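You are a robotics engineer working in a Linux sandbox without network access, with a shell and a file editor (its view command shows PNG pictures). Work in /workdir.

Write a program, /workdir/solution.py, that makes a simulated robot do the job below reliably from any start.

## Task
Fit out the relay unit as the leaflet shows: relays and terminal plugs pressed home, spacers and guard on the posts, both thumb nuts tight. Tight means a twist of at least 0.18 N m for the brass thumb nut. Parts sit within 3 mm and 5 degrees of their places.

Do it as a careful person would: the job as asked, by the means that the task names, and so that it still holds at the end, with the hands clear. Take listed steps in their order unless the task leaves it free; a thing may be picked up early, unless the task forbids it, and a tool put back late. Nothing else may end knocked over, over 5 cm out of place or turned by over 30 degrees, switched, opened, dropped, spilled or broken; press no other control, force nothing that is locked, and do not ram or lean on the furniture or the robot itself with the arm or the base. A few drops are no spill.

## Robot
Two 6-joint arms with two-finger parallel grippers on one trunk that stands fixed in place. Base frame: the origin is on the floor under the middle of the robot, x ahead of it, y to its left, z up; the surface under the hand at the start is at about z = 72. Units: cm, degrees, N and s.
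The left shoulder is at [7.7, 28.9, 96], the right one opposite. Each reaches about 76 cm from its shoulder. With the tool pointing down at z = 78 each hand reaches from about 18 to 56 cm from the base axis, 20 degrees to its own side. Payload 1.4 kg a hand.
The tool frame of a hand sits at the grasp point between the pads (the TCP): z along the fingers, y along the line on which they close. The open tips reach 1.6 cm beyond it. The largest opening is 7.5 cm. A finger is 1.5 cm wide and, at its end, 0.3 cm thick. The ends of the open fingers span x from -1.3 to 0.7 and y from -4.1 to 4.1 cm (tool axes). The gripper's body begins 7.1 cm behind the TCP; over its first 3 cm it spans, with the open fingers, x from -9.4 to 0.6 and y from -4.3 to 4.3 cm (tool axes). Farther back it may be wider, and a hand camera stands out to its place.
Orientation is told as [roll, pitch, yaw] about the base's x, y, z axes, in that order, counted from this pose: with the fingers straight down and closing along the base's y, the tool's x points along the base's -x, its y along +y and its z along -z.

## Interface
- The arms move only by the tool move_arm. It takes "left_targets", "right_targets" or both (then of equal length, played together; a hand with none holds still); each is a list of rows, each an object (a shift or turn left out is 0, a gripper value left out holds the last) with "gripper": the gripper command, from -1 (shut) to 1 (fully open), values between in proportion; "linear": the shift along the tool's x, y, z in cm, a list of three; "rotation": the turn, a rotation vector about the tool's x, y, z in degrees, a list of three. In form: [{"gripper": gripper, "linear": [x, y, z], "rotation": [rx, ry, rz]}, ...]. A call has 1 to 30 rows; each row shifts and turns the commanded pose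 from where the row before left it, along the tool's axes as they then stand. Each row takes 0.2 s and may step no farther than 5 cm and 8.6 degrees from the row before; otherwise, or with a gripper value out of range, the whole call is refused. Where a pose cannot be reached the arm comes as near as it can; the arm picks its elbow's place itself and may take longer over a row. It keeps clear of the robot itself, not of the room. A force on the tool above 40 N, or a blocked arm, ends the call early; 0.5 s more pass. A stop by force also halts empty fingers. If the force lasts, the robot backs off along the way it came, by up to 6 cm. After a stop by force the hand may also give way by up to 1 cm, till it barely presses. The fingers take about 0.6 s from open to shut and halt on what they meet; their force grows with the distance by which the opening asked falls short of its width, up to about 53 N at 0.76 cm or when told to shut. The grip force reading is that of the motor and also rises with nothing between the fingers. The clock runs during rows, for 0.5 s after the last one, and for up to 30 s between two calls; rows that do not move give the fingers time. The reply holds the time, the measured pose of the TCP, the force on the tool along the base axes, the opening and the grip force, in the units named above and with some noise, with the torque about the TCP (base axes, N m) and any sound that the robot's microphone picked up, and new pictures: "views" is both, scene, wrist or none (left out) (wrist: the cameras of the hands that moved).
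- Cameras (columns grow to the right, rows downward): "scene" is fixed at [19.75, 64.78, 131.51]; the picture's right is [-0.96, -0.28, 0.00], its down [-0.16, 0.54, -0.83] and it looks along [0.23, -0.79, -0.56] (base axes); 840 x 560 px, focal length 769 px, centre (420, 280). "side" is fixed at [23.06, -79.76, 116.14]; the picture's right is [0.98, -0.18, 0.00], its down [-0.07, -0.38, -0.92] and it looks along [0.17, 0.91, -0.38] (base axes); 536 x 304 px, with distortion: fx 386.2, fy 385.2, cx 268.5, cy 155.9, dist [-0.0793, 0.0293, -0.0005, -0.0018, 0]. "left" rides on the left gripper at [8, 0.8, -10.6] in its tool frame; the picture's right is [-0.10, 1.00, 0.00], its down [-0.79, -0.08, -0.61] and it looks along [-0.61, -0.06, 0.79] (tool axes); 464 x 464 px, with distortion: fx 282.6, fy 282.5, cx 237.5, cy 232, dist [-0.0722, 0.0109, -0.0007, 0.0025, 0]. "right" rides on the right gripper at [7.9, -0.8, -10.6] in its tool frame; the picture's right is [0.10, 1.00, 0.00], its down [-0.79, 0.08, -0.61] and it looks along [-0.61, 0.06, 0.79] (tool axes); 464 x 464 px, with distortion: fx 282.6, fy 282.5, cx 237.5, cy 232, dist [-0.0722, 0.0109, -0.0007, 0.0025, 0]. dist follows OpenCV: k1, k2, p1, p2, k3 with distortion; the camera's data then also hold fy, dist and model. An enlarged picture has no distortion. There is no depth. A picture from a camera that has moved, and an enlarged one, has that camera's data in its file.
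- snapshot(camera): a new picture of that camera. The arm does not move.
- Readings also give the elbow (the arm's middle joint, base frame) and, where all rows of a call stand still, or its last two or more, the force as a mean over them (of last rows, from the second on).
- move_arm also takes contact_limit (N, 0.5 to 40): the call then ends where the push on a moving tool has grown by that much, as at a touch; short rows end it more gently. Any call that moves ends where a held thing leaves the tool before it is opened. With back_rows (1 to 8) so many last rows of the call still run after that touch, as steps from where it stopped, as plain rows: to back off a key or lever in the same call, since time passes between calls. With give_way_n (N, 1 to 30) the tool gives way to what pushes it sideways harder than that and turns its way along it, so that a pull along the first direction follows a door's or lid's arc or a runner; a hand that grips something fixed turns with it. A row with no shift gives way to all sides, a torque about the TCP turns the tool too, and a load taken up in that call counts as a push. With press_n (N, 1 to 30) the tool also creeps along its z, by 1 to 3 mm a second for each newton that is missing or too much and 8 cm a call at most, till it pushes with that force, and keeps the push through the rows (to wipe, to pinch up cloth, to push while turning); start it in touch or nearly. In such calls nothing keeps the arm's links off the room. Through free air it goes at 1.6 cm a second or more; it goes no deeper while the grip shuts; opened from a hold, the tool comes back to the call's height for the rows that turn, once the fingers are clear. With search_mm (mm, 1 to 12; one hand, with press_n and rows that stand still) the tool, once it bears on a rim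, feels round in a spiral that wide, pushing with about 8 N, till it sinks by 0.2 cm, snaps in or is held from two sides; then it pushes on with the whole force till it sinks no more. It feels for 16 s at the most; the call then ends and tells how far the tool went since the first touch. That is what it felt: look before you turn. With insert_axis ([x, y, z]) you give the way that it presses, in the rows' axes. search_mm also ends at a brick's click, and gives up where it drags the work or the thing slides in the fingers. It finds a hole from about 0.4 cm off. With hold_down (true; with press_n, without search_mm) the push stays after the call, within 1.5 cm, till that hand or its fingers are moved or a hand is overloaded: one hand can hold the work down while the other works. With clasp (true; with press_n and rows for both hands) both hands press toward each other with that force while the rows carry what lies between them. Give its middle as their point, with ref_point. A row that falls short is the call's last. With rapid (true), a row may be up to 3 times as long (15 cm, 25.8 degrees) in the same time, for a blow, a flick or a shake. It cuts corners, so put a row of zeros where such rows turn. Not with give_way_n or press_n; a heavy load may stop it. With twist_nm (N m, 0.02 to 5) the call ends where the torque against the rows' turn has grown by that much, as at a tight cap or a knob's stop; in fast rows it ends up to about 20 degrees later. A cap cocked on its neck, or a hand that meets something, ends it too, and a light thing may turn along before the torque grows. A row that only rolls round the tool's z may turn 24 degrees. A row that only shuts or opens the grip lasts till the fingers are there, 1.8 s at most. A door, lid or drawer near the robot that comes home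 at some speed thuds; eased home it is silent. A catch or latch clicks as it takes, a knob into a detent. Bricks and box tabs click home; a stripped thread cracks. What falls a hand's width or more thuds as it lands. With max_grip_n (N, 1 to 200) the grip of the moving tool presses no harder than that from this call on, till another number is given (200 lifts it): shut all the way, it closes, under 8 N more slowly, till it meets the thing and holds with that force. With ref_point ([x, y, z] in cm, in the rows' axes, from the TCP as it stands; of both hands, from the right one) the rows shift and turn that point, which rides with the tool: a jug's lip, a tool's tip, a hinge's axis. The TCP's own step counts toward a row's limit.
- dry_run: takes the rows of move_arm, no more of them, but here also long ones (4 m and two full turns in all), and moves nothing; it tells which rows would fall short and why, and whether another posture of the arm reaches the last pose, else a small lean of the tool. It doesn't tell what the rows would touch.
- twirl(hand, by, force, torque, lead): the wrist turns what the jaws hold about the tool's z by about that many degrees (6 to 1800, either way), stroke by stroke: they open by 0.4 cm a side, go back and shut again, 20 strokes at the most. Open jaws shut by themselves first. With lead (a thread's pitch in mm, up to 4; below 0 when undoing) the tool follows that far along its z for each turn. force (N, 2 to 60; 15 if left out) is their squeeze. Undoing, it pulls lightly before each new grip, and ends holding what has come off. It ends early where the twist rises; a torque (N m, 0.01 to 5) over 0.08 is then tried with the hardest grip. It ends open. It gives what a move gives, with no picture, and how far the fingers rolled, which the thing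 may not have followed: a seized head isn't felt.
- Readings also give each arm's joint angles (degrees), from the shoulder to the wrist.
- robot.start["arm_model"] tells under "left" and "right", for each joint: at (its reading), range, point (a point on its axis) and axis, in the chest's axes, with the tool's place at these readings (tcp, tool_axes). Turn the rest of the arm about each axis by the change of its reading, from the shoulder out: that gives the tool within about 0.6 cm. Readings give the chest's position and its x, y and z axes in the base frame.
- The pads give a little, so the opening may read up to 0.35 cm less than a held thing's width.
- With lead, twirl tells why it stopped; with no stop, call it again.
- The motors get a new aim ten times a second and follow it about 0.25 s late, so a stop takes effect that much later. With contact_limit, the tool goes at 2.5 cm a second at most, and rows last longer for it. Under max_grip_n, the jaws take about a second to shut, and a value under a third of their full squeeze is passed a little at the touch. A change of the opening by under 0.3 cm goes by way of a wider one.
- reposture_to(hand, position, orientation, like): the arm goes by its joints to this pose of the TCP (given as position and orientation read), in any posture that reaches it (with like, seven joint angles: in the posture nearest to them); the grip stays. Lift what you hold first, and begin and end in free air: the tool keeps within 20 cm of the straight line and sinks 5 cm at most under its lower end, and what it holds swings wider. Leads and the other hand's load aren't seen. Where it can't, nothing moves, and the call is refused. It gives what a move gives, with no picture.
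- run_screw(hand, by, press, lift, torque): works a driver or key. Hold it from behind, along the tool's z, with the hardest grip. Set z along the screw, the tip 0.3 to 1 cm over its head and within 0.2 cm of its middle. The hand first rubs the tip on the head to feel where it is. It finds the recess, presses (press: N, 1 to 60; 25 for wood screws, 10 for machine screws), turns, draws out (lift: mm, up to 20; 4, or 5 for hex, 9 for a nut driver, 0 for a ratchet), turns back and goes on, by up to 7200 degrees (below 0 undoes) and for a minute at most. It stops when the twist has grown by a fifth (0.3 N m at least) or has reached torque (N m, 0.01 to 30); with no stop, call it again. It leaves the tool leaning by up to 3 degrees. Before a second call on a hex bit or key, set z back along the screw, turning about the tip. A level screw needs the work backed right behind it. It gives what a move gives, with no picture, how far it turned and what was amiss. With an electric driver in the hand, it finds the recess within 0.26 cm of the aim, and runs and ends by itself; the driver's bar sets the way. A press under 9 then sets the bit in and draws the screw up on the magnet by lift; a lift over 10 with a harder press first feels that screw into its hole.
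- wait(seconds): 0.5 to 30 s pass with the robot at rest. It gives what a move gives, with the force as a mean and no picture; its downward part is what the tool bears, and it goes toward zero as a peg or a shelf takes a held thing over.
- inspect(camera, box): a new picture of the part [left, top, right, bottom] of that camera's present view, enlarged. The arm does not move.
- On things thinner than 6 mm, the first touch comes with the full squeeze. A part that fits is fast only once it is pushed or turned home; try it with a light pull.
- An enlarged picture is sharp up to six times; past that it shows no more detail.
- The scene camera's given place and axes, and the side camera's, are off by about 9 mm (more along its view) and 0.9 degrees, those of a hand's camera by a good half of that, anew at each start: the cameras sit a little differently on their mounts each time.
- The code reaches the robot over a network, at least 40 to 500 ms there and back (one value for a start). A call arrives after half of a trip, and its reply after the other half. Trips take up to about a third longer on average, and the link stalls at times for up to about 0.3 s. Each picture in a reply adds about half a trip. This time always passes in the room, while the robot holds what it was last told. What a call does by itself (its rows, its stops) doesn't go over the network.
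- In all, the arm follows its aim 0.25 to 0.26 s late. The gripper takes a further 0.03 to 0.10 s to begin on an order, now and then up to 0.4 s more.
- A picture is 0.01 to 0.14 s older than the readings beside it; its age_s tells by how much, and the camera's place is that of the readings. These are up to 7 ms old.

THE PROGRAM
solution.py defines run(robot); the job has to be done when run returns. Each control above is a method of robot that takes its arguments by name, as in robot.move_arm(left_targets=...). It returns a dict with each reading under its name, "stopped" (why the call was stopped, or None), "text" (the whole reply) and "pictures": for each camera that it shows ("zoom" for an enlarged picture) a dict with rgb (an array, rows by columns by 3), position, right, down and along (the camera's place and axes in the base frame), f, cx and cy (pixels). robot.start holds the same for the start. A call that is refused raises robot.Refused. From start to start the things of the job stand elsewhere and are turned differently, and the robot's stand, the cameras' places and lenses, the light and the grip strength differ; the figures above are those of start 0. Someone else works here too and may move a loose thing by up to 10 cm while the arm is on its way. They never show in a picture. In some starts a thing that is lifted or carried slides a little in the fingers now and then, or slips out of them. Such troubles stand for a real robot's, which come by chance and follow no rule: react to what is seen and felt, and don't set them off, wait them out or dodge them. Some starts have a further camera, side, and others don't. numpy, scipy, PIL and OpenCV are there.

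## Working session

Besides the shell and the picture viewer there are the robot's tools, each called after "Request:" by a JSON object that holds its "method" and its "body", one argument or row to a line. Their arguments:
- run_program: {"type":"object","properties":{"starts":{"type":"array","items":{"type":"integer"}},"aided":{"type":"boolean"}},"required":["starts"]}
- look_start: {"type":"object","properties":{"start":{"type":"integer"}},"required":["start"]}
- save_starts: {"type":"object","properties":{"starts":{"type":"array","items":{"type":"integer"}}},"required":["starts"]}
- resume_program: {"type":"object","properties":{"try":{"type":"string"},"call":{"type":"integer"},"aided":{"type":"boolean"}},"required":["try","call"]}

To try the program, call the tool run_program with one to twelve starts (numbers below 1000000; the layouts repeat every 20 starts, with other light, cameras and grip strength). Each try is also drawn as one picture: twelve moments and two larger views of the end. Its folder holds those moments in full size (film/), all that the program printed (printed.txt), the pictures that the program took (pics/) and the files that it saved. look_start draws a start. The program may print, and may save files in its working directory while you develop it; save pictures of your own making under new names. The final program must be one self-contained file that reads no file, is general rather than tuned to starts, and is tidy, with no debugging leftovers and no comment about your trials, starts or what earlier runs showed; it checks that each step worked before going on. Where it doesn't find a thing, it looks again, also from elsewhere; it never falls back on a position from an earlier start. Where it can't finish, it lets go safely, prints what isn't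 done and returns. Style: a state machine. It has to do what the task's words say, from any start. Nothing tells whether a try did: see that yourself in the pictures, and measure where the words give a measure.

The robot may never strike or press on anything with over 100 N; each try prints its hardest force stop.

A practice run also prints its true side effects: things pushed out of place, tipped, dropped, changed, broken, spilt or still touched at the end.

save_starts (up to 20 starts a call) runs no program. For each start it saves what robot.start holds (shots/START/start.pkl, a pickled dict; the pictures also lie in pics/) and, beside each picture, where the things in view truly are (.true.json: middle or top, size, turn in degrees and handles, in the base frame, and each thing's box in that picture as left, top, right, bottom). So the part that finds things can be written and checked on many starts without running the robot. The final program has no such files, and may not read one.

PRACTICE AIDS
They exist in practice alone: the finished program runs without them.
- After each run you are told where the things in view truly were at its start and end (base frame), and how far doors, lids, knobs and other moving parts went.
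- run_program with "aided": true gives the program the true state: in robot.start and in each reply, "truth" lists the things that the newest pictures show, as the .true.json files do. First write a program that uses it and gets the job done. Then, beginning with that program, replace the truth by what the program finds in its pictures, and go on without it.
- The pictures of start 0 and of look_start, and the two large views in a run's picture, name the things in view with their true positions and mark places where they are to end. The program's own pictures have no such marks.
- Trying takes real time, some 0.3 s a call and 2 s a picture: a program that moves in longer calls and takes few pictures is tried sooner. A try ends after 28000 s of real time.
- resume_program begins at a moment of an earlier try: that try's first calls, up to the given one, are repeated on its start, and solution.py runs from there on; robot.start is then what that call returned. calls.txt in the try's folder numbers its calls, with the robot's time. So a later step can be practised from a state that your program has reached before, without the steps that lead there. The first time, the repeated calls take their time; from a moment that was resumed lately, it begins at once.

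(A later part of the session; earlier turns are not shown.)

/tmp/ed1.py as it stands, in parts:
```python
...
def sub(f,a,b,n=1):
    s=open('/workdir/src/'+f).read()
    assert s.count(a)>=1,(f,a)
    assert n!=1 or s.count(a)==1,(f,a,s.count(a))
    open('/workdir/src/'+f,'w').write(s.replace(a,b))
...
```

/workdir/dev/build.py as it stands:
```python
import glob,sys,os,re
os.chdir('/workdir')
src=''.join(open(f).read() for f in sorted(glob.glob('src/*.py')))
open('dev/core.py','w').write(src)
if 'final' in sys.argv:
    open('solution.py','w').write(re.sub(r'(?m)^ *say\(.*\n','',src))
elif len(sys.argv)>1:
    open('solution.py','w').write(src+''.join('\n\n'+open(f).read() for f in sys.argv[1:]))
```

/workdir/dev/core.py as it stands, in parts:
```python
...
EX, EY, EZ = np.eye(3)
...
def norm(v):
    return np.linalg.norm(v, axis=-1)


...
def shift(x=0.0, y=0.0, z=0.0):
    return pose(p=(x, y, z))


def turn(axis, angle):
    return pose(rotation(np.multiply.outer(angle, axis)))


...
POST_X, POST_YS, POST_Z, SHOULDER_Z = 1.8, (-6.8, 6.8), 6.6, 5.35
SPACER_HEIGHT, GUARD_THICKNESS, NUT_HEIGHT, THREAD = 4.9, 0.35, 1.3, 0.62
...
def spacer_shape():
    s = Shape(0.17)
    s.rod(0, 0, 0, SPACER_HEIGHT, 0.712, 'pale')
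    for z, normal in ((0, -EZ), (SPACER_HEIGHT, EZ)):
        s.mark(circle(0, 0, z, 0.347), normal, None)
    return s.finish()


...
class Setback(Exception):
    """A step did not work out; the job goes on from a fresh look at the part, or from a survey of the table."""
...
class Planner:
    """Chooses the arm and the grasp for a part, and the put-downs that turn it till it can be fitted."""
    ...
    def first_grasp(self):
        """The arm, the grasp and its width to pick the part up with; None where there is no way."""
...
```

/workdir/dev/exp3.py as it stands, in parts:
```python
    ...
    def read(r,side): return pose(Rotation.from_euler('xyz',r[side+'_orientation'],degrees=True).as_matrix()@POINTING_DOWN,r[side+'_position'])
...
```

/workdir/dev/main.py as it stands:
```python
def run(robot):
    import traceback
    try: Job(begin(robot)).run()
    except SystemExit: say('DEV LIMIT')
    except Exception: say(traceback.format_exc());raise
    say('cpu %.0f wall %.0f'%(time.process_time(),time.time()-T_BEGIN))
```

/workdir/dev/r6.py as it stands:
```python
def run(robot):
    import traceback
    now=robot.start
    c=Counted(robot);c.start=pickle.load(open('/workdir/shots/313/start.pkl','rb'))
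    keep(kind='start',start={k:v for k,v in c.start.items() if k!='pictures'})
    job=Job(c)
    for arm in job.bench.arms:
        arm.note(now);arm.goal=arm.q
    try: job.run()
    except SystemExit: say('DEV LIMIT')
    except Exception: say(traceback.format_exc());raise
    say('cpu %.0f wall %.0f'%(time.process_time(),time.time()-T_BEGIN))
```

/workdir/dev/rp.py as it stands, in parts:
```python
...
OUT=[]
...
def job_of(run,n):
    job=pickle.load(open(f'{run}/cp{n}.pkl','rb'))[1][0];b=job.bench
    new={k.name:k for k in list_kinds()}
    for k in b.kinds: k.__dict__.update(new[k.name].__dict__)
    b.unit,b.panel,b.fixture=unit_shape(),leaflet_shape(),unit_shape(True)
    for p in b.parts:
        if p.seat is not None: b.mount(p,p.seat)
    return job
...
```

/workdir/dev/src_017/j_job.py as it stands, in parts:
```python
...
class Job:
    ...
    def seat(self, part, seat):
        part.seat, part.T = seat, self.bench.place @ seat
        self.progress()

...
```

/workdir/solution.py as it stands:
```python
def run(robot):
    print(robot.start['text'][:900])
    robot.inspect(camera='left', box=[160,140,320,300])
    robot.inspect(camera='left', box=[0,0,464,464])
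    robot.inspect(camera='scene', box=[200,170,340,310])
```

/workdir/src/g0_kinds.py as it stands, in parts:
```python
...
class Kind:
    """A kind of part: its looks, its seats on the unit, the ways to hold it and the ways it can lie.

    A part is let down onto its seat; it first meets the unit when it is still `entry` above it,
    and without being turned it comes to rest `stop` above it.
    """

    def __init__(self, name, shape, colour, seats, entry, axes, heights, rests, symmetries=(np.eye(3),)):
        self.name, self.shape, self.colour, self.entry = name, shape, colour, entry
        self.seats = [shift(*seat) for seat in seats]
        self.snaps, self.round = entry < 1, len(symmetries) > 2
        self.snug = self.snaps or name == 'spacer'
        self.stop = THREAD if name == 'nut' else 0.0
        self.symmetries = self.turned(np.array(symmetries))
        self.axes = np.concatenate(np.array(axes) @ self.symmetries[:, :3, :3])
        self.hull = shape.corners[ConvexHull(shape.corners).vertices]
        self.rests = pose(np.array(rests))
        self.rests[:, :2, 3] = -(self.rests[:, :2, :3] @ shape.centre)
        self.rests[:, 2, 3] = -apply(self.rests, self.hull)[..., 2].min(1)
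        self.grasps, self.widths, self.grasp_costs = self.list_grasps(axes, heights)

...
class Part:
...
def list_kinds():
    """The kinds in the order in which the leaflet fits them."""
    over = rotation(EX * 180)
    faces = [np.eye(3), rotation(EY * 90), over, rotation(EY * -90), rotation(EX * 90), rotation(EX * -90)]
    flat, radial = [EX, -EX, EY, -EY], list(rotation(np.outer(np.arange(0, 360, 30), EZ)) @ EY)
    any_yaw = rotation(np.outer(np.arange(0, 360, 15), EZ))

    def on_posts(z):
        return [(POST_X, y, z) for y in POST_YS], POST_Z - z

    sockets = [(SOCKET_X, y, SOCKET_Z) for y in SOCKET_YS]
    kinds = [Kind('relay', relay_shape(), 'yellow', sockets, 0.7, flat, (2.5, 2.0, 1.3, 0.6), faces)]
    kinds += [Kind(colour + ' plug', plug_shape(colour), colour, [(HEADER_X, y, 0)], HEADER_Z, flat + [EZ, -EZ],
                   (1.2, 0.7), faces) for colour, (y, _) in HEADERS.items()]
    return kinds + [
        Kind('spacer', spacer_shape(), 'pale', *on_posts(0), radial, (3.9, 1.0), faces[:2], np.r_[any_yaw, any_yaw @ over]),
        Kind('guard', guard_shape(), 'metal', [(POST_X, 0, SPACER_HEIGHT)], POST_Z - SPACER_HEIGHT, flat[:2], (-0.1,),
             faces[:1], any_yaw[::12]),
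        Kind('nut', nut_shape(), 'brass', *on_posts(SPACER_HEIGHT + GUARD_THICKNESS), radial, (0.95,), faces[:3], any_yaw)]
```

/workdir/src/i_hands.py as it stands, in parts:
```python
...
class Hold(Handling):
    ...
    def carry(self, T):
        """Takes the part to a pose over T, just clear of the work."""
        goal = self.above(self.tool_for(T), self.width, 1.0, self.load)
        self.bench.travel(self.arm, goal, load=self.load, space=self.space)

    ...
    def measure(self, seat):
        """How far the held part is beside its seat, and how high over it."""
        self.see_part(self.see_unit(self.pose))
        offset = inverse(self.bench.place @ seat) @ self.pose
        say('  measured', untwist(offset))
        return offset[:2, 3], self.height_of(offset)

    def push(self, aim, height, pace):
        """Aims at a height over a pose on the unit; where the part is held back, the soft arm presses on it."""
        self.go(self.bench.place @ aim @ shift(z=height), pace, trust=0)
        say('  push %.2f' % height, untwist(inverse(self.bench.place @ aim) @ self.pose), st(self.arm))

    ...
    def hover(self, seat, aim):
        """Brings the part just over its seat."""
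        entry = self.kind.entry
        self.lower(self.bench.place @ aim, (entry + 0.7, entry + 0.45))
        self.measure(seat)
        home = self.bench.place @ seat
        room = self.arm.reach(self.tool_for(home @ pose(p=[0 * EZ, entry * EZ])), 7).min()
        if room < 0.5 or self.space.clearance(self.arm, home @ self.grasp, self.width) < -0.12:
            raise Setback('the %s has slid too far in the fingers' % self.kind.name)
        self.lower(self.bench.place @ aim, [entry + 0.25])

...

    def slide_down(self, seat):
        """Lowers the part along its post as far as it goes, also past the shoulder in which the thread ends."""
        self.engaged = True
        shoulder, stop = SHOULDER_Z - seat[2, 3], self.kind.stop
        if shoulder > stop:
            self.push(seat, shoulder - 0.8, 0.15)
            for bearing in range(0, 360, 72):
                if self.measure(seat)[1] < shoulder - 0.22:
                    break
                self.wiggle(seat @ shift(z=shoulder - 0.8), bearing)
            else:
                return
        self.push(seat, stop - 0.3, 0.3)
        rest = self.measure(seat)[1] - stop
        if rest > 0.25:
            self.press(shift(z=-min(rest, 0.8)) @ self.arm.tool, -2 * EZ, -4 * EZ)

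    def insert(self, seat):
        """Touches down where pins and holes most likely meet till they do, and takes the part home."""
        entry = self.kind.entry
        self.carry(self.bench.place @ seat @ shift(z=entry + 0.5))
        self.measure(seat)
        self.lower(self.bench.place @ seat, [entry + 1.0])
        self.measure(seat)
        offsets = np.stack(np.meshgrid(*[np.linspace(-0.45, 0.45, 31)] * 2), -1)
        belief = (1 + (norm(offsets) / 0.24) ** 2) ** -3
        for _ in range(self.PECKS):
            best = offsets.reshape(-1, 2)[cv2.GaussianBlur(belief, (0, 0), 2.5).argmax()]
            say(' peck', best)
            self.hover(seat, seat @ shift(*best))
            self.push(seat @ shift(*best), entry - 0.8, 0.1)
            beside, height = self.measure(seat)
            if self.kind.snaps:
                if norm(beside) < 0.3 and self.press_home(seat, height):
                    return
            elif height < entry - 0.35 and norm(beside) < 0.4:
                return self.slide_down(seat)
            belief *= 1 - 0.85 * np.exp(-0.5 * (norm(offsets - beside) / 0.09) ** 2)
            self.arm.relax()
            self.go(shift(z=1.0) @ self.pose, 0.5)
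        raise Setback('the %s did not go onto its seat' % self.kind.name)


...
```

```bash
cd /workdir; cat /tmp/ed1.py; python3 - <<'E'
exec(open('/tmp/ed1.py').read())
sub('g0_kinds.py','''    A part is let down onto its seat; it first meets the unit when it is still `entry` above it,
    and without being turned it comes to rest `stop` above it.
''','''    A part is let down onto its seat; it first meets the unit when it is still `entry` above it,
    and without being turned it comes to rest `stop` above it. A post sinks into the mouth of its bore by `chamfer`.
''')
sub('g0_kinds.py','''        self.stop = THREAD if name == 'nut' else 0.0
''','''        self.stop = THREAD if name == 'nut' else 0.0
        self.chamfer = 0.25 if name == 'spacer' else 0.0
''')
sub('g0_kinds.py','''        Kind('spacer', spacer_shape(), 'pale', *on_posts(0), radial, (3.9, 1.0), faces[:2], np.r_[any_yaw, any_yaw @ over]),
''','''        Kind('spacer', spacer_shape(), 'pale', *on_posts(0), list(any_yaw @ EY) + [EZ, -EZ], (3.9, 1.0), faces[:2],
             np.r_[any_yaw, any_yaw @ over]),
''')
sub('i_hands.py','''    def slide_down(self, seat):
        """Lowers the part along its post as far as it goes, also past the shoulder in which the thread ends."""
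        self.engaged = True
        shoulder, stop = SHOULDER_Z - seat[2, 3], self.kind.stop
        if shoulder > stop:
            self.push(seat, shoulder - 0.8, 0.15)
            for bearing in range(0, 360, 72):
                if self.measure(seat)[1] < shoulder - 0.22:
                    break
''','''    def height_on_post(self, seat):
        """How high the part is on its post, checking that the post is in it."""
        beside, height = self.measure(seat)
        self.engaged = norm(beside) < 0.6 and height < self.kind.entry - self.kind.chamfer - 0.35
        if not self.engaged:
            raise Setback('the %s is not on its post' % self.kind.name)
        return height

    def slide_down(self, seat):
        """Lowers the part along its post as far as it goes, also past the shoulder in which the thread ends."""
        self.engaged = True
        shoulder, stop = SHOULDER_Z - seat[2, 3] - self.kind.chamfer, self.kind.stop
        if shoulder > stop:
            self.push(seat, shoulder - 0.8, 0.15)
            for bearing in range(0, 360, 72):
                if self.height_on_post(seat) < shoulder - 0.22:
                    break
''')
sub('i_hands.py','''        rest = self.measure(seat)[1] - stop
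''','''        rest = self.height_on_post(seat) - stop
''')
sub('i_hands.py','''        entry = self.kind.entry
        self.carry(self.bench.place @ seat @ shift(z=entry + 0.5))
''','''        entry, touch = self.kind.entry, self.kind.entry - self.kind.chamfer
        self.carry(self.bench.place @ seat @ shift(z=entry + 0.5))
''')
sub('i_hands.py','''            self.push(seat @ shift(*best), entry - 0.8, 0.1)
''','''            self.push(seat @ shift(*best), touch - 0.8, 0.1)
''')
sub('i_hands.py','''            elif height < entry - 0.35 and norm(beside) < 0.4:
''','''            elif height < touch - 0.35 and norm(beside) < 0.4:
''')
E
python3 dev/build.py; cd dev; cat > t40.py <<'E'
exec(open('rp.py').read())
job=job_of('../runs/034_start313',182);b=job.bench
part=min([p for p in b.parts if p.kind.name=='spacer' and p.seat is None],key=lambda p:norm(p.centre-(10,1,-1)))
k=part.kind;b.parts=[p for p in b.parts if p.seat is not None or p.kind is not k or p is part]
seats=[b.place@s for s in k.seats]
for d,y,yaw in [(1.31,5.6,8),(0.55,5.6,0),(0.55,-3,0),(0.55,15,0),(.9,10,10),(2,5,40),(3,5,90),(4.1,5,0),(4.1,-5,0)]:
    part.T=b.leaflet@shift(-d,y,0)@turn(EZ,yaw+90)@k.rests[1];row=[]
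    for part.troubles in range(3):
        t=time.time();P=Planner(b,part,seats);c=P.first_grasp()
        row.append('none' if c is None else '%s w%.1f %s %s %.0fs'%(c[0].side,c[2],(part.T@c[1])[:3,2],OUT[-1],time.time()-t))
        if c is not None: break
    print(d,y,yaw,row)
E
python3 t40.py
```

```text
import re
def sub(f,a,b,n=1):
    s=open('/workdir/src/'+f).read()
    assert s.count(a)>=1,(f,a)
    assert n!=1 or s.count(a)==1,(f,a,s.count(a))
    open('/workdir/src/'+f,'w').write(s.replace(a,b))
def cut(f,a,b,new):
    s=open('/workdir/src/'+f).read()
    i=s.index(a);j=s.index(b,i) if b else len(s)
    open('/workdir/src/'+f,'w').write(s[:i]+new+s[j:])
1.31 5.6 8 ['left w4.9 [0.64 0.07 -0.76]   total 25.6 14s']
0.55 5.6 0 ['none', 'left w4.9 [0.64 -0.02 -0.76]   total 24.6 13s']
0.55 -3 0 ['none', 'left w4.9 [0.64 -0.02 -0.76]   total 24.8 14s']
0.55 15 0 ['left w4.9 [0.77 -0.02 -0.64]   total 23.3 15s']
0.9 10 10 ['none', 'none', 'left w1.4 [0.28 -0.13 -0.95]   total 26.5 15s']
2 5 40 ['none', 'none', 'left w1.4 [0.31 -0.39 -0.87]   total 25.4 15s']
3 5 90 ['left w1.4 [0.64 -0.02 -0.76]   total 23.8 15s']
4.1 5 0 ['none', 'none', 'none']
4.1 -5 0 ['none', 'none', 'none']
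```

```bash
cd /workdir; python3 dev/build.py dev/hook.py dev/r6.py
```

```text
(no output)
```

Request:
{"method": "resume_program", "body": {
  "try": "032_start313",
  "call": 483
}}

```text
start 313: the program ran to its end; ended at 2991 s after 870 calls; force stops 0; side effects: none; picture: runs/036_start313/film.png
truly, at the start (base frame, cm): white spacer middle [57.3, 19.5, 74.4], turned -104.0 degrees; white spacer middle [34.5, 0.5, 75.3], turned 146.0 degrees; relay guard middle [34.2, -14.3, 74.6], turned -87.0 degrees; yellow relay middle [36.5, 13.3, 75.0], turned -177.0 degrees; yellow relay middle [46.2, -12.7, 75.0], turned 28.0 degrees; yellow relay middle [42.0, 21.9, 74.1], turned -107.0 degrees; orange terminal plug middle [23.8, 4.7, 73.0], turned 170.0 degrees; green terminal plug middle [27.6, 15.8, 73.9], turned -60.0 degrees; blue terminal plug middle [50.3, -23.4, 73.9], turned 74.0 degrees; brass thumb nut middle [26.6, -11.8, 73.5], turned 66.0 degrees; brass thumb nut middle [45.8, -18.9, 73.5], turned -162.0 degrees; relay unit middle [43.7, -0.3, 76.7], turned -90.0 degrees; relay unit leaflet middle [61.7, -5.4, 86.5], turned -92.0 degrees
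truly, at the end (base frame, cm): white spacer middle [45.7, 6.5, 76.5], turned 44.0 degrees; white spacer middle [45.5, -7.1, 76.5], turned 175.0 degrees; relay guard middle [45.6, -0.3, 78.8], turned -91.0 degrees; yellow relay middle [45.6, 3.4, 76.5], turned -91.0 degrees; yellow relay middle [45.6, -0.4, 76.5], turned -91.0 degrees; yellow relay middle [45.5, -4.1, 76.5], turned -91.0 degrees; orange terminal plug middle [41.0, 4.7, 75.1], turned -91.0 degrees; green terminal plug middle [40.9, 0.2, 75.1], turned -91.0 degrees; blue terminal plug middle [40.8, -4.9, 75.1], turned -91.0 degrees; brass thumb nut middle [45.7, 6.5, 80.0], turned 62.0 degrees; brass thumb nut middle [45.5, -7.1, 80.0], turned 166.0 degrees
The relay unit is fitted out.
```

```bash
cd /workdir; grep -v '^travel\|^checkpoint\|^  unit\|^spots' runs/036_start313/out.txt | cut -c1-170 | sed -n '/## PICK spacer/,/## EXAMINE guard/p' | head -120; python3 dev/build.py dev/hook.py dev/main.py
```

```text
## PICK spacer clock 1383
  total inf
## MAKE_ROOM spacer clock 1383
## CHOOSE spacer clock 1383
## EXAMINE spacer clock 1383
examine spacer [74, 75] [-6.59 26.37 -1.76 -105.91 2.43 130.63] sup 0.18 match 0.49 lead 0.18
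examine spacer [74, 75, 76] [-11.14 28.09 -0.64 75.52 109.98 -25.09] sup 0.21 match 0.48 lead 0.25
## SURVEY spacer clock 1419
  find unit (array([-0.00, -0.06, 0.01, 0.02, -0.05, 0.04]), np.float64(0.8565217562921821))
leads spacer 0.71 [1.70 -6.70 2.90] 0.36 [3.00 -5.10 -0.90] 0.34 [1.70 -5.20 4.70] 0.17 [2.20 -2.00 4.70] 0.01 [-4.60 6.10 -0.50] 0.00 [11.00 -11.90 0.70] -0.00 [-4.90 -0
## CHOOSE spacer clock 1466
## EXAMINE spacer clock 1466
examine spacer [87, 88] [-21.47 25.17 0.78 170.64 -45.38 -0.50] sup 0.11 match 0.33 lead 0.02
examine spacer [87, 88, 89] [-21.30 26.99 -2.62 71.06 -17.90 22.44] sup 0.10 match 0.46 lead 0.01
## CHOOSE spacer clock 1494
## EXAMINE spacer clock 1494
examine spacer [90, 91] [9.95 3.00 -1.61 66.99 66.39 -56.55] sup 0.92 match 0.91 lead 1.73
## PICK spacer clock 1507
  total 26.8
  plan right width 4.9 tool [2.95 -39.93 8.12] at [10.31 0.58 -1.25]
  pick fit [0.52 0.01 -0.16 -0.61 0.08 0.11] sup 0.94 match 0.54 pic 92
  at grasp [-0.30 0.07 -0.18 -0.04 -0.24 0.00]
  closed 4.85 4.9
## ROUTE spacer clock 1550
  in hand [-0.18 0.00 -0.07 -0.19 -0.34 0.10] sup 0.86 match 0.92 kept 0.18 | wide [-0.12 0.00 -0.14 -0.05 -0.27 0.15] sup 0.91 match 0.91 pic 93
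  route False [-16.29 2.92 -0.35 -23.51 87.75 23.51] tool [41.68 -24.37 114.24]
## PUT_DOWN spacer clock 1555
## EXAMINE spacer clock 1574
examine spacer [94, 95] [-16.44 2.78 -0.71 -26.98 85.86 19.47] sup 0.95 match 0.85 lead 1.83
## PICK spacer clock 1581
  total 11.2
  plan left width 1.4 tool [-22.01 25.26 25.04] at [-14.31 3.99 -0.35]
  pick fit [0.22 -0.15 -0.34 0.03 0.46 -0.95] sup 0.98 match 0.93 pic 96
  at grasp [0.25 0.05 -0.32 -0.23 0.13 -0.09]
SETBACK Setback('the fingers did not get round the spacer')
## RECOVER spacer clock 1617
## CHOOSE spacer clock 1622
## EXAMINE spacer clock 1622
examine spacer [97, 98] [-16.54 2.77 -0.83 -44.44 78.30 -0.06] sup 0.90 match 0.89 lead 1.83
## PICK spacer clock 1631
  total 16.5
  plan left width 4.9 tool [-0.03 0.02 -60.47] at [-14.41 3.98 -0.83]
  pick fit [0.00 0.04 0.01 0.21 0.56 -0.80] sup 0.96 match 0.91 pic 99
  at grasp [-0.08 0.03 -0.08 -0.09 0.08 0.03]
  closed 4.85 4.9
## ROUTE spacer clock 1658
  in hand [-0.10 0.00 -0.03 0.24 -0.05 -0.15] sup 0.72 match 0.92 kept 0.05 | wide [-0.09 -0.01 0.01 0.25 -1.09 -0.14] sup 0.72 match 0.92 pic 100
  route False [-15.40 2.02 -0.35 -46.72 80.93 46.72] tool [0.29 0.15 -30.15]
## PUT_DOWN spacer clock 1662
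## EXAMINE spacer clock 1678
examine spacer [101, 102] [-13.55 6.60 -0.90 92.58 40.87 -82.24] sup 0.89 match 0.91 lead 1.83
## PICK spacer clock 1685
  total 16.5
  plan right width 1.4 tool [-0.22 0.39 60.05] at [-14.78 4.47 -0.88]
  pick fit [-0.30 -0.02 -0.16 -0.39 1.25 0.18] sup 0.96 match 0.91 pic 103
  at grasp [0.06 0.05 0.04 0.02 -0.01 0.10]
  closed 1.23 1.424
## ROUTE spacer clock 1724
  in hand [-0.05 0.01 -0.06 -0.04 0.29 0.47] sup 0.87 match 0.13 kept 0.72 | wide [-0.05 0.01 -0.06 -0.03 0.30 0.47] sup 0.87 match 0.13 pic 104
  route False [-12.95 6.26 -0.35 90.73 52.38 -90.73] tool [0.07 -0.20 60.47]
## PUT_DOWN spacer clock 1727
## EXAMINE spacer clock 1741
examine spacer [105, 106] [-13.03 6.21 -0.64 91.51 53.47 -90.38] sup 0.96 match 0.89 lead 1.89
## PICK spacer clock 1747
  total 10.2
  plan left width 1.4 tool [31.28 18.08 -116.72] at [-14.26 4.09 -0.35]
  pick fit [0.48 0.03 -0.20 0.17 0.45 1.48] sup 0.96 match 0.92 pic 107
  at grasp [0.15 -0.14 -0.11 0.36 0.36 0.12]
  closed 1.24 1.424
## ROUTE spacer clock 1788
  in hand [0.09 -0.02 -0.09 -0.12 -0.27 0.19] sup 0.82 match 0.90 kept 0.63 | wide [0.13 -0.02 -0.12 -0.09 -1.14 0.08] sup 0.82 match 0.90 pic 108
  route False [-14.17 2.14 -1.06 -0.00 -0.00 -90.00] tool [-46.32 -46.00 -81.04]
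## PUT_DOWN spacer clock 1793
## EXAMINE spacer clock 1812
examine spacer [109, 110] [-14.18 2.20 3.33 -119.43 134.64 -1.19] sup 0.83 match 0.87 lead 1.74
## PICK spacer clock 1819
  total 1.2
  plan left width 1.4 tool [-19.36 -14.07 -110.63] at [-14.16 2.18 0.88]
  pick fit [0.01 0.01 -0.05 0.04 0.18 0.83] sup 0.80 match 0.84 pic 111
  at grasp [0.03 -0.09 -0.00 0.31 0.15 -0.04]
  closed 1.31 1.424
## ROUTE spacer clock 1843
  in hand [-0.11 -0.03 -0.07 0.12 0.57 0.03] sup 0.60 match 0.63 kept 0.26 | wide [-0.11 -0.03 -0.07 0.12 0.59 0.03] sup 0.60 match 0.63 pic 112
  route True [1.80 6.80 0.00 0.00 0.00 0.00] tool [-7.87 -19.30 -44.47]
## INSERT spacer clock 1846
  in hand [-0.07 -0.03 -0.12 0.09 0.45 0.07] sup 0.90 match 0.86 kept 0.90 | wide [-0.06 -0.02 -0.13 0.09 0.38 0.04] sup 0.90 match 0.86 pic 114
  measured [-0.07 0.15 9.09 -0.37 -0.14 0.00]
  in hand [0.00 -0.03 -0.00 0.09 -0.02 0.07] sup 0.90 match 0.86 kept 0.90 | wide [0.00 -0.03 -0.00 0.09 -0.03 0.07] sup 0.90 match 0.86 pic 116
  measured [0.24 -0.10 7.93 -0.16 -0.14 0.19]
 peck [0.00 0.00]
  in hand [-0.02 -0.03 0.03 0.06 0.08 0.13] sup 0.92 match 0.86 kept 0.92 | wide [-0.03 -0.03 0.04 0.05 0.13 0.14] sup 0.92 match 0.86 pic 118
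  measured [-0.10 -0.05 6.94 0.27 0.19 0.04]
  push 5.55 [0.05 0.00 5.65 -0.16 -0.23 -0.16] F [-0.10 -0.20 0.30] M [0.02 0.06 0.01] w 1.31 
  in hand [-0.01 -0.03 0.01 0.03 0.09 0.12] sup 0.88 match 0.85 kept 0.88 | wide [-0.01 -0.03 0.01 0.03 0.10 0.12] sup 0.88 match 0.85 pic 120
  measured [0.00 -0.07 5.69 -0.11 -0.14 -0.18]
  push 4.30 [0.04 -0.07 4.50 -0.12 -0.16 -0.08] F [-0.60 -0.20 -0.20] M [0.04 0.05 0.03] w 1.31 
  in hand [0.00 -0.03 -0.00 0.06 -0.05 0.12] sup 0.88 match 0.85 kept 0.88 | wide [0.00 -0.03 -0.00 0.06 -0.06 0.11] sup 0.88 match 0.85 pic 122
  measured [0.02 -0.08 4.51 -0.15 -0.19 -0.11]
  push -0.30 [0.11 -0.04 -0.15 -0.18 -0.10 -0.15] F [-1.40 0.30 1.90] M [0.04 0.06 0.02] w 1.31 
  in hand [0.06 -0.02 -0.09 0.08 -0.46 0.15] sup 0.93 match 0.79 kept 0.83 | wide [0.05 -0.02 -0.07 0.01 0.48 -0.01] sup 0.82 match 0.78 pic 124
  measured [0.03 -0.04 -0.10 -0.40 -0.41 -0.06]
## CHECK spacer clock 1878
  seated [0.08 -0.03 -0.12 -0.71 -0.47 0.03] sup 0.91 match 0.91 pic 126
## CHOOSE spacer clock 1887
## SURVEY spacer clock 1887
  find unit (array([-0.03, -0.04, 0.00, 0.02, -0.05, 0.04]), np.float64(0.8598845997572521))
leads spacer 0.68 [1.50 -6.80 2.80] 0.37 [1.80 -5.40 4.70] 0.26 [1.70 5.30 5.20] 0.22 [2.20 -2.00 4.50] 0.19 [2.20 1.90 4.40] 0.11 [-4.70 -1.30 -1.00] 0.07 [-3.40 -5.70 -
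## CHOOSE spacer clock 1932
## EXAMINE spacer clock 1932
examine spacer [137, 138] [19.95 26.54 -3.35 -32.06 -4.99 -62.09] sup 0.08 match 0.50 lead 0.00
examine spacer [137, 138, 139] [22.16 21.55 1.00 -54.55 -67.74 -60.58] sup 0.21 match 0.11 lead 0.36
## CHOOSE spacer clock 1955
## EXAMINE spacer clock 1955
examine spacer [140, 141] [1.82 -6.64 4.66 -142.20 -110.10 0.10] sup 0.99 match 0.88 lead 1.92
  seated [0.07 0.02 -0.20 0.05 0.21 -0.05] sup 0.97 match 0.82 pic 143
## CHOOSE spacer clock 1972
## EXAMINE guard clock 1972
```

Request:
{"method": "run_program", "body": {
  "starts": [321,324,328,330,331,333,336,337,338,325,320,323]
}}

```text
start 321: the program ran to its end; ended at 1659 s after 1044 calls; force stops 0; side effects: none; picture: runs/037_start321/film.png
truly, at the start (base frame, cm): white spacer middle [29.1, -7.8, 74.4], turned 57.0 degrees; white spacer middle [31.0, 20.9, 74.4], turned -119.0 degrees; relay guard middle [37.1, -7.4, 73.7], turned -88.0 degrees; yellow relay middle [32.6, 10.0, 75.0], turned -121.0 degrees; yellow relay middle [57.6, 1.9, 73.0], turned 160.0 degrees; yellow relay middle [47.8, -14.7, 75.0], turned -131.0 degrees; orange terminal plug middle [29.7, -1.3, 72.7], turned 104.0 degrees; green terminal plug middle [51.5, 13.2, 73.9], turned -141.0 degrees; blue terminal plug middle [43.0, 13.4, 73.9], turned -89.0 degrees; brass thumb nut middle [58.4, -28.1, 72.6], turned -1.0 degrees; brass thumb nut middle [46.6, -26.6, 72.6], turned -1.0 degrees; relay unit middle [48.7, -0.3, 76.7], turned -90.0 degrees; relay unit leaflet middle [66.9, -2.8, 86.5], turned -90.0 degrees
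truly, at the end (base frame, cm): white spacer middle [50.2, -7.2, 76.5], turned 45.0 degrees; white spacer middle [50.5, 6.4, 76.5], turned -136.0 degrees; relay guard middle [50.4, -0.3, 78.8], turned -91.0 degrees; yellow relay middle [50.4, 3.4, 76.5], turned -91.0 degrees; yellow relay middle [50.3, -4.0, 76.5], turned -91.0 degrees; yellow relay middle [50.3, -0.3, 76.5], turned -91.0 degrees; orange terminal plug middle [45.7, 4.7, 75.1], turned -91.0 degrees; green terminal plug middle [45.7, 0.2, 75.1], turned -91.0 degrees; blue terminal plug middle [45.6, -4.9, 75.1], turned -91.0 degrees; brass thumb nut middle [50.5, 6.5, 80.0], turned -6.0 degrees; brass thumb nut middle [50.2, -7.1, 80.0], turned -57.0 degrees
The relay unit is fitted out.

start 324: the program ran to its end; ended at 1423 s after 886 calls; force stops 0; side effects: none; picture: runs/037_start324/film.png
truly, at the start (base frame, cm): white spacer middle [38.8, 5.3, 75.3], turned -152.0 degrees; white spacer middle [59.8, 25.5, 74.4], turned 66.0 degrees; relay guard middle [37.5, -12.3, 74.6], turned -89.0 degrees; yellow relay middle [37.4, 14.6, 75.0], turned 23.0 degrees; yellow relay middle [36.7, 9.5, 75.0], turned 10.0 degrees; yellow relay middle [37.7, 21.5, 75.0], turned -105.0 degrees; orange terminal plug middle [46.6, 19.3, 73.9], turned -49.0 degrees; green terminal plug middle [47.9, -21.4, 73.6], turned -73.0 degrees; blue terminal plug middle [44.5, -15.7, 73.9], turned 167.0 degrees; brass thumb nut middle [30.5, 9.0, 72.8], turned 44.0 degrees; brass thumb nut middle [51.9, -12.9, 73.5], turned -159.0 degrees; relay unit middle [48.7, 4.7, 76.7], turned -90.0 degrees; relay unit leaflet middle [67.1, 0.3, 86.5], turned -91.0 degrees
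truly, at the end (base frame, cm): white spacer middle [50.6, 11.4, 76.5], turned 157.0 degrees; white spacer middle [50.3, -2.2, 76.5], turned 16.0 degrees; relay guard middle [50.5, 4.6, 78.8], turned -91.0 degrees; yellow relay middle [50.5, 4.6, 76.5], turned -91.0 degrees; yellow relay middle [50.4, 0.9, 76.5], turned -91.0 degrees; yellow relay middle [50.6, 8.3, 76.5], turned -91.0 degrees; orange terminal plug middle [45.9, 9.7, 75.1], turned -91.0 degrees; green terminal plug middle [45.8, 5.2, 75.1], turned -91.0 degrees; blue terminal plug middle [45.7, 0.1, 75.1], turned -91.0 degrees; brass thumb nut middle [50.6, 11.4, 80.0], turned 100.0 degrees; brass thumb nut middle [50.4, -2.2, 80.0], turned 168.0 degrees
The relay unit is fitted out.

start 328: the program ran to its end; ended at 96 s after 71 calls; force stops 0; side effects: none; picture: runs/037_start328/film.png
truly, at the start (base frame, cm): white spacer middle [48.2, -15.1, 75.3], turned -171.0 degrees; white spacer middle [45.7, 21.0, 74.4], turned -17.0 degrees; relay guard middle [42.5, -17.3, 74.6], turned -89.0 degrees; yellow relay middle [55.1, 14.1, 75.0], turned 41.0 degrees; yellow relay middle [41.3, -4.5, 75.0], turned -40.0 degrees; yellow relay middle [45.2, 7.2, 75.0], turned 6.0 degrees; orange terminal plug middle [42.6, 1.1, 73.9], turned -84.0 degrees; green terminal plug middle [53.7, -26.2, 73.6], turned 141.0 degrees; blue terminal plug middle [34.1, -12.6, 72.7], turned 86.0 degrees; brass thumb nut middle [61.4, -16.6, 72.8], turned 44.0 degrees; brass thumb nut middle [38.2, 13.8, 73.5], turned -67.0 degrees; relay unit middle [53.7, -0.3, 76.7], turned -90.0 degrees; relay unit leaflet middle [72.6, -3.0, 86.5], turned -90.0 degrees
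truly, at the end (base frame, cm): white spacer middle [48.2, -15.1, 75.3], turned -171.0 degrees; white spacer middle [45.7, 21.0, 74.4], turned -17.0 degrees; relay guard middle [42.5, -17.3, 74.6], turned -89.0 degrees; yellow relay middle [55.1, 14.1, 75.0], turned 41.0 degrees; yellow relay middle [41.3, -4.5, 75.0], turned -40.0 degrees; yellow relay middle [45.2, 7.2, 75.0], turned 6.0 degrees; orange terminal plug middle [42.6, 1.1, 73.9], turned -84.0 degrees; green terminal plug middle [53.7, -26.2, 73.6], turned 141.0 degrees; blue terminal plug middle [34.1, -12.6, 72.7], turned 86.0 degrees; brass thumb nut middle [61.4, -16.6, 72.8], turned 44.0 degrees; brass thumb nut middle [38.2, 13.8, 73.5], turned -67.0 degrees; relay unit middle [53.7, -0.3, 76.7], turned -90.0 degrees; relay unit leaflet middle [72.6, -3.0, 86.5], turned -90.0 degrees

start 330: the program ran to its end; ended at 1909 s after 1070 calls; force stops 0; side effects: none; picture: runs/037_start330/film.png
truly, at the start (base frame, cm): white spacer middle [35.1, 14.3, 75.3], turned 163.0 degrees; white spacer middle [30.3, 7.9, 75.3], turned 58.0 degrees; relay guard middle [32.5, -12.3, 74.6], turned -93.0 degrees; yellow relay middle [27.5, 23.5, 75.0], turned 114.0 degrees; yellow relay middle [42.0, 26.8, 73.0], turned -24.0 degrees; yellow relay middle [34.8, 7.5, 75.0], turned 112.0 degrees; orange terminal plug middle [44.4, -14.5, 73.9], turned -62.0 degrees; green terminal plug middle [51.4, 16.2, 73.6], turned -153.0 degrees; blue terminal plug middle [24.0, -5.2, 72.7], turned -55.0 degrees; brass thumb nut middle [25.0, 11.8, 72.6], turned 58.0 degrees; brass thumb nut middle [38.7, 19.3, 73.5], turned 72.0 degrees; relay unit middle [43.7, 4.7, 76.7], turned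 -90.0 degrees; relay unit leaflet middle [61.8, -0.1, 86.5], turned -91.0 degrees
truly, at the end (base frame, cm): white spacer middle [45.4, -2.2, 76.5], turned 44.0 degrees; white spacer middle [45.8, 11.4, 76.5], turned 90.0 degrees; relay guard middle [45.6, 4.6, 78.8], turned -91.0 degrees; yellow relay middle [45.6, 4.6, 76.5], turned -91.0 degrees; yellow relay middle [45.5, 0.9, 76.5], turned -91.0 degrees; yellow relay middle [45.7, 8.3, 76.5], turned -91.0 degrees; orange terminal plug middle [41.0, 9.7, 75.1], turned -91.0 degrees; green terminal plug middle [40.9, 5.2, 75.1], turned -91.0 degrees; blue terminal plug middle [40.8, 0.1, 75.1], turned -91.0 degrees; brass thumb nut middle [45.4, -2.2, 80.0], turned 165.0 degrees; brass thumb nut middle [45.7, 11.4, 80.0], turned 71.0 degrees
The relay unit is fitted out.

start 331: the program ran to its end; ended at 1694 s after 959 calls; force stops 0; side effects: none; picture: runs/037_start331/film.png
truly, at the start (base frame, cm): white spacer middle [58.3, 26.3, 74.4], turned 13.0 degrees; white spacer middle [39.0, -15.8, 75.3], turned 55.0 degrees; relay guard middle [32.5, -12.3, 74.6], turned -89.0 degrees; yellow relay middle [34.5, 1.1, 75.0], turned 51.0 degrees; yellow relay middle [23.8, 0.5, 74.1], turned 177.0 degrees; yellow relay middle [39.0, 18.3, 75.0], turned 45.0 degrees; orange terminal plug middle [43.0, -10.9, 73.9], turned 175.0 degrees; green terminal plug middle [26.8, -19.8, 73.9], turned 137.0 degrees; blue terminal plug middle [25.3, 16.5, 73.5], turned 125.0 degrees; brass thumb nut middle [51.3, -8.7, 73.0], turned 30.0 degrees; brass thumb nut middle [32.9, 10.9, 73.5], turned -131.0 degrees; relay unit middle [43.7, 4.7, 76.7], turned -90.0 degrees; relay unit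 leaflet middle [61.9, 2.2, 86.5], turned -90.0 degrees
truly, at the end (base frame, cm): white spacer middle [45.7, 11.4, 76.5], turned -23.0 degrees; white spacer middle [45.2, -2.1, 76.5], turned 152.0 degrees; relay guard middle [45.5, 4.6, 78.8], turned -93.0 degrees; yellow relay middle [45.5, 4.7, 76.5], turned -92.0 degrees; yellow relay middle [45.6, 8.4, 76.5], turned -92.0 degrees; yellow relay middle [45.3, 1.0, 76.5], turned -92.0 degrees; orange terminal plug middle [41.0, 9.9, 75.1], turned -93.0 degrees; green terminal plug middle [40.8, 5.4, 75.1], turned -93.0 degrees; blue terminal plug middle [40.6, 0.3, 75.1], turned -92.0 degrees; brass thumb nut middle [45.2, -2.1, 80.0], turned -56.0 degrees; brass thumb nut middle [45.8, 11.5, 80.0], turned -164.0 degrees
The relay unit is fitted out.

start 333: the program ran to its end; ended at 1668 s after 938 calls; force stops 0; side effects: none; picture: runs/037_start333/film.png
truly, at the start (base frame, cm): white spacer middle [57.3, 19.5, 74.4], turned -104.0 degrees; white spacer middle [34.5, 0.5, 75.3], turned 146.0 degrees; relay guard middle [34.2, -14.3, 74.6], turned -87.0 degrees; yellow relay middle [36.5, 13.3, 75.0], turned -177.0 degrees; yellow relay middle [46.2, -12.7, 75.0], turned 28.0 degrees; yellow relay middle [42.0, 21.9, 74.1], turned -107.0 degrees; orange terminal plug middle [23.8, 4.7, 73.0], turned 170.0 degrees; green terminal plug middle [27.6, 15.8, 73.9], turned -60.0 degrees; blue terminal plug middle [50.3, -23.4, 73.9], turned 74.0 degrees; brass thumb nut middle [26.6, -11.8, 73.5], turned 66.0 degrees; brass thumb nut middle [45.8, -18.9, 73.5], turned -162.0 degrees; relay unit middle [43.7, -0.3, 76.7], turned -90.0 degrees; relay unit leaflet middle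 [61.7, -5.4, 86.5], turned -92.0 degrees
truly, at the end (base frame, cm): white spacer middle [45.8, 6.5, 76.5], turned 64.0 degrees; white spacer middle [45.6, -7.1, 76.5], turned 152.0 degrees; relay guard middle [45.7, -0.4, 78.8], turned -91.0 degrees; yellow relay middle [45.8, 3.4, 76.5], turned -91.0 degrees; yellow relay middle [45.7, -0.3, 76.5], turned -91.0 degrees; yellow relay middle [45.6, -4.0, 76.5], turned -91.0 degrees; orange terminal plug middle [41.1, 4.8, 75.1], turned -91.0 degrees; green terminal plug middle [41.0, 0.3, 75.1], turned -91.0 degrees; blue terminal plug middle [40.9, -4.8, 75.1], turned -91.0 degrees; brass thumb nut middle [45.8, 6.5, 80.0], turned -29.0 degrees; brass thumb nut middle [45.5, -7.1, 80.0], turned 168.0 degrees
The relay unit is fitted out.

start 336: the program ran to its end; ended at 1632 s after 969 calls; force stops 0; side effects: none; picture: runs/037_start336/film.png
truly, at the start (base frame, cm): white spacer middle [31.5, 2.0, 75.3], turned -141.0 degrees; white spacer middle [28.7, 5.8, 74.4], turned 13.0 degrees; relay guard middle [37.5, -22.3, 74.6], turned -89.0 degrees; yellow relay middle [53.0, 7.1, 75.0], turned -47.0 degrees; yellow relay middle [36.1, 5.6, 75.0], turned 4.0 degrees; yellow relay middle [38.6, -7.5, 75.0], turned 7.0 degrees; orange terminal plug middle [55.2, -15.9, 73.9], turned -3.0 degrees; green terminal plug middle [30.4, -3.5, 73.5], turned -147.0 degrees; blue terminal plug middle [50.5, 15.5, 73.7], turned -64.0 degrees; brass thumb nut middle [51.3, -34.4, 72.6], turned -48.0 degrees; brass thumb nut middle [30.6, -20.9, 73.0], turned -16.0 degrees; relay unit middle [48.7, -5.3, 76.7], turned -90.0 degrees; relay unit leaflet middle [65.6, -9.2, 86.5],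 turned -89.0 degrees
truly, at the end (base frame, cm): white spacer middle [50.6, -12.1, 76.5], turned -93.0 degrees; white spacer middle [50.5, 1.5, 76.5], turned 53.0 degrees; relay guard middle [50.6, -5.3, 78.8], turned -90.0 degrees; yellow relay middle [50.6, -1.6, 76.5], turned -90.0 degrees; yellow relay middle [50.5, -9.0, 76.5], turned -90.0 degrees; yellow relay middle [50.6, -5.3, 76.5], turned -90.0 degrees; orange terminal plug middle [45.9, -0.3, 75.1], turned -90.0 degrees; green terminal plug middle [45.9, -4.8, 75.1], turned -90.0 degrees; blue terminal plug middle [45.8, -9.9, 75.1], turned -89.0 degrees; brass thumb nut middle [50.6, 1.5, 80.0], turned -51.0 degrees; brass thumb nut middle [50.5, -12.1, 80.0], turned 63.0 degrees
The relay unit is fitted out.

start 337: the program ran to its end; ended at 1604 s after 899 calls; force stops 0; side effects: none; picture: runs/037_start337/film.png
truly, at the start (base frame, cm): white spacer middle [31.9, 6.4, 75.3], turned -29.0 degrees; white spacer middle [30.8, 11.4, 74.4], turned 124.0 degrees; relay guard middle [32.5, -27.3, 74.6], turned -89.0 degrees; yellow relay middle [24.3, 4.0, 74.1], turned 0.0 degrees; yellow relay middle [24.4, 9.6, 74.1], turned 98.0 degrees; yellow relay middle [42.9, 2.4, 75.0], turned -162.0 degrees; orange terminal plug middle [31.9, -8.8, 73.9], turned 159.0 degrees; green terminal plug middle [33.5, 1.9, 73.9], turned -130.0 degrees; blue terminal plug middle [38.8, 8.6, 73.9], turned -80.0 degrees; brass thumb nut middle [46.2, -26.8, 73.5], turned -79.0 degrees; brass thumb nut middle [25.6, -14.6, 72.8], turned -76.0 degrees; relay unit middle [43.7, -10.3, 76.7], turned -90.0 degrees; relay unit leaflet middle [58.5, -8.9, 86.5], turned -92.0 degrees
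truly, at the end (base frame, cm): white spacer middle [45.4, -3.5, 76.5], turned 1.0 degrees; white spacer middle [45.4, -17.1, 76.5], turned 146.0 degrees; relay guard middle [45.3, -10.2, 78.8], turned -90.0 degrees; yellow relay middle [45.4, -14.0, 76.5], turned -90.0 degrees; yellow relay middle [45.4, -6.6, 76.5], turned -90.0 degrees; yellow relay middle [45.4, -10.3, 76.5], turned -90.0 degrees; orange terminal plug middle [40.7, -5.3, 75.1], turned -90.0 degrees; green terminal plug middle [40.7, -9.8, 75.1], turned -89.0 degrees; blue terminal plug middle [40.7, -14.9, 75.1], turned -90.0 degrees; brass thumb nut middle [45.4, -17.1, 80.0], turned -93.0 degrees; brass thumb nut middle [45.4, -3.5, 80.0], turned -49.0 degrees
The relay unit is fitted out.

start 338: the program ran to its end; ended at 1868 s after 1100 calls; force stops 0; side effects: none; picture: runs/037_start338/film.png
truly, at the start (base frame, cm): white spacer middle [23.6, -1.5, 74.4], turned -141.0 degrees; white spacer middle [43.1, 20.5, 75.3], turned -154.0 degrees; relay guard middle [33.6, -11.7, 74.6], turned -90.0 degrees; yellow relay middle [52.7, 20.2, 73.3], turned 85.0 degrees; yellow relay middle [38.0, 22.0, 75.0], turned -16.0 degrees; yellow relay middle [24.4, 23.0, 73.4], turned -12.0 degrees; orange terminal plug middle [43.4, -7.9, 73.9], turned -88.0 degrees; green terminal plug middle [32.3, 8.5, 73.9], turned -178.0 degrees; blue terminal plug middle [43.0, -22.3, 73.0], turned 34.0 degrees; brass thumb nut middle [25.3, 6.6, 73.2], turned 83.0 degrees; brass thumb nut middle [36.4, -24.6, 72.6], turned -163.0 degrees; relay unit middle [43.7, 4.7, 76.7], turned -90.0 degrees; relay unit leaflet middle [61.8, 0.9, 86.5], turned -92.0 degrees
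truly, at the end (base frame, cm): white spacer middle [45.3, -2.2, 76.5], turned -141.0 degrees; white spacer middle [45.6, 11.4, 76.5], turned 102.0 degrees; relay guard middle [45.5, 4.6, 78.8], turned -91.0 degrees; yellow relay middle [45.5, 4.7, 76.5], turned -91.0 degrees; yellow relay middle [45.4, 1.0, 76.5], turned -91.0 degrees; yellow relay middle [45.5, 8.4, 76.5], turned -91.0 degrees; orange terminal plug middle [40.9, 9.8, 75.1], turned -91.0 degrees; green terminal plug middle [40.8, 5.3, 75.1], turned -90.0 degrees; blue terminal plug middle [40.7, 0.2, 75.2], turned -91.0 degrees; brass thumb nut middle [45.3, -2.1, 80.0], turned -144.0 degrees; brass thumb nut middle [45.6, 11.5, 80.0], turned 150.0 degrees
The relay unit is fitted out.

start 325: the program ran to its end; ended at 1929 s after 1016 calls; force stops 0; side effects: none; picture: runs/037_start325/film.png
truly, at the start (base frame, cm): white spacer middle [37.7, 9.6, 75.3], turned -137.0 degrees; white spacer middle [51.7, 25.8, 74.4], turned -150.0 degrees; relay guard middle [38.1, -8.8, 74.6], turned -85.0 degrees; yellow relay middle [46.0, 26.9, 74.1], turned -44.0 degrees; yellow relay middle [51.5, 21.4, 75.0], turned 72.0 degrees; yellow relay middle [57.4, 15.1, 74.1], turned -10.0 degrees; orange terminal plug middle [33.8, 9.5, 73.9], turned -179.0 degrees; green terminal plug middle [56.6, -11.7, 73.6], turned 17.0 degrees; blue terminal plug middle [37.8, 16.8, 73.9], turned 52.0 degrees; brass thumb nut middle [45.6, 19.2, 73.5], turned -157.0 degrees; brass thumb nut middle [49.0, -11.0, 73.5], turned -85.0 degrees; relay unit middle [48.7, 4.7, 76.7], turned -90.0 degrees; relay unit leaflet middle [66.9, 2.2, 86.5], turned -90.0 degrees
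truly, at the end (base frame, cm): white spacer middle [50.5, 11.5, 76.5], turned 160.0 degrees; white spacer middle [50.5, -2.1, 76.5], turned 119.0 degrees; relay guard middle [50.5, 4.6, 78.8], turned -90.0 degrees; yellow relay middle [50.4, 8.4, 76.5], turned -90.0 degrees; yellow relay middle [50.5, 4.7, 76.5], turned -90.0 degrees; yellow relay middle [50.5, 1.0, 76.5], turned -90.0 degrees; orange terminal plug middle [45.7, 9.7, 75.1], turned -90.0 degrees; green terminal plug middle [45.8, 5.2, 75.1], turned -90.0 degrees; blue terminal plug middle [45.8, 0.1, 75.1], turned -90.0 degrees; brass thumb nut middle [50.4, 11.5, 80.0], turned 160.0 degrees; brass thumb nut middle [50.5, -2.1, 80.0], turned -112.0 degrees
The relay unit is fitted out.

start 320: the program ran to its end; ended at 1460 s after 915 calls; force stops 0; side effects: none; picture: runs/037_start320/film.png
truly, at the start (base frame, cm): white spacer middle [57.4, 17.8, 74.4], turned -32.0 degrees; white spacer middle [28.9, 3.9, 72.6], turned 88.0 degrees; relay guard middle [37.5, -17.3, 74.6], turned -89.0 degrees; yellow relay middle [38.8, 10.5, 75.0], turned 74.0 degrees; yellow relay middle [40.6, 21.3, 74.1], turned 103.0 degrees; yellow relay middle [50.0, -17.7, 75.0], turned -121.0 degrees; orange terminal plug middle [30.2, -22.0, 73.0], turned 13.0 degrees; green terminal plug middle [52.2, -28.4, 73.0], turned -61.0 degrees; blue terminal plug middle [31.9, -10.1, 73.9], turned 63.0 degrees; brass thumb nut middle [35.6, 3.4, 73.5], turned -18.0 degrees; brass thumb nut middle [43.0, -22.4, 73.5], turned 68.0 degrees; relay unit middle [48.7, -0.3, 76.7], turned -90.0 degrees; relay unit leaflet middle [66.9, -2.8, 86.5], turned -90.0 degrees
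truly, at the end (base frame, cm): white spacer middle [50.3, -7.1, 76.5], turned -31.0 degrees; white spacer middle [50.6, 6.5, 76.5], turned -68.0 degrees; relay guard middle [50.5, -0.2, 78.8], turned -91.0 degrees; yellow relay middle [50.3, -4.0, 76.5], turned -91.0 degrees; yellow relay middle [50.4, 3.4, 76.5], turned -91.0 degrees; yellow relay middle [50.4, -0.3, 76.5], turned -91.0 degrees; orange terminal plug middle [45.8, 4.8, 75.1], turned -91.0 degrees; green terminal plug middle [45.7, 0.3, 75.1], turned -91.0 degrees; blue terminal plug middle [45.6, -4.8, 75.1], turned -90.0 degrees; brass thumb nut middle [50.3, -7.1, 80.0], turned 3.0 degrees; brass thumb nut middle [50.5, 6.5, 80.0], turned 117.0 degrees
The relay unit is fitted out.

start 323: the program ran to its end; ended at 1676 s after 1024 calls; force stops 0; side effects: none; picture: runs/037_start323/film.png
truly, at the start (base frame, cm): white spacer middle [25.5, 9.0, 74.4], turned -120.0 degrees; white spacer middle [42.8, 10.6, 75.3], turned -60.0 degrees; relay guard middle [32.5, -22.3, 74.6], turned -89.0 degrees; yellow relay middle [55.1, 10.6, 73.3], turned -75.0 degrees; yellow relay middle [41.2, -21.4, 75.0], turned -98.0 degrees; yellow relay middle [48.1, -20.9, 75.0], turned 46.0 degrees; orange terminal plug middle [25.0, 3.1, 72.7], turned -108.0 degrees; green terminal plug middle [24.3, -15.1, 73.0], turned -14.0 degrees; blue terminal plug middle [27.1, -27.5, 73.9], turned 139.0 degrees; brass thumb nut middle [39.4, -32.3, 72.6], turned 170.0 degrees; brass thumb nut middle [31.9, -7.5, 73.5], turned 143.0 degrees; relay unit middle [43.7, -5.3, 76.7], turned -90.0 degrees; relay unit leaflet middle [61.4, -12.4, 86.5], turned -91.0 degrees
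truly, at the end (base frame, cm): white spacer middle [45.3, -12.0, 76.5], turned -111.0 degrees; white spacer middle [45.5, 1.6, 76.5], turned -162.0 degrees; relay guard middle [45.4, -5.2, 78.8], turned -91.0 degrees; yellow relay middle [45.3, -8.9, 76.5], turned -91.0 degrees; yellow relay middle [45.4, -5.2, 76.5], turned -91.0 degrees; yellow relay middle [45.4, -1.5, 76.5], turned -91.0 degrees; orange terminal plug middle [40.8, -0.1, 75.1], turned -91.0 degrees; green terminal plug middle [40.7, -4.6, 75.1], turned -91.0 degrees; blue terminal plug middle [40.5, -9.7, 75.1], turned -91.0 degrees; brass thumb nut middle [45.5, 1.6, 80.0], turned -103.0 degrees; brass thumb nut middle [45.2, -12.0, 80.0], turned 94.0 degrees
The relay unit is fitted out.
```

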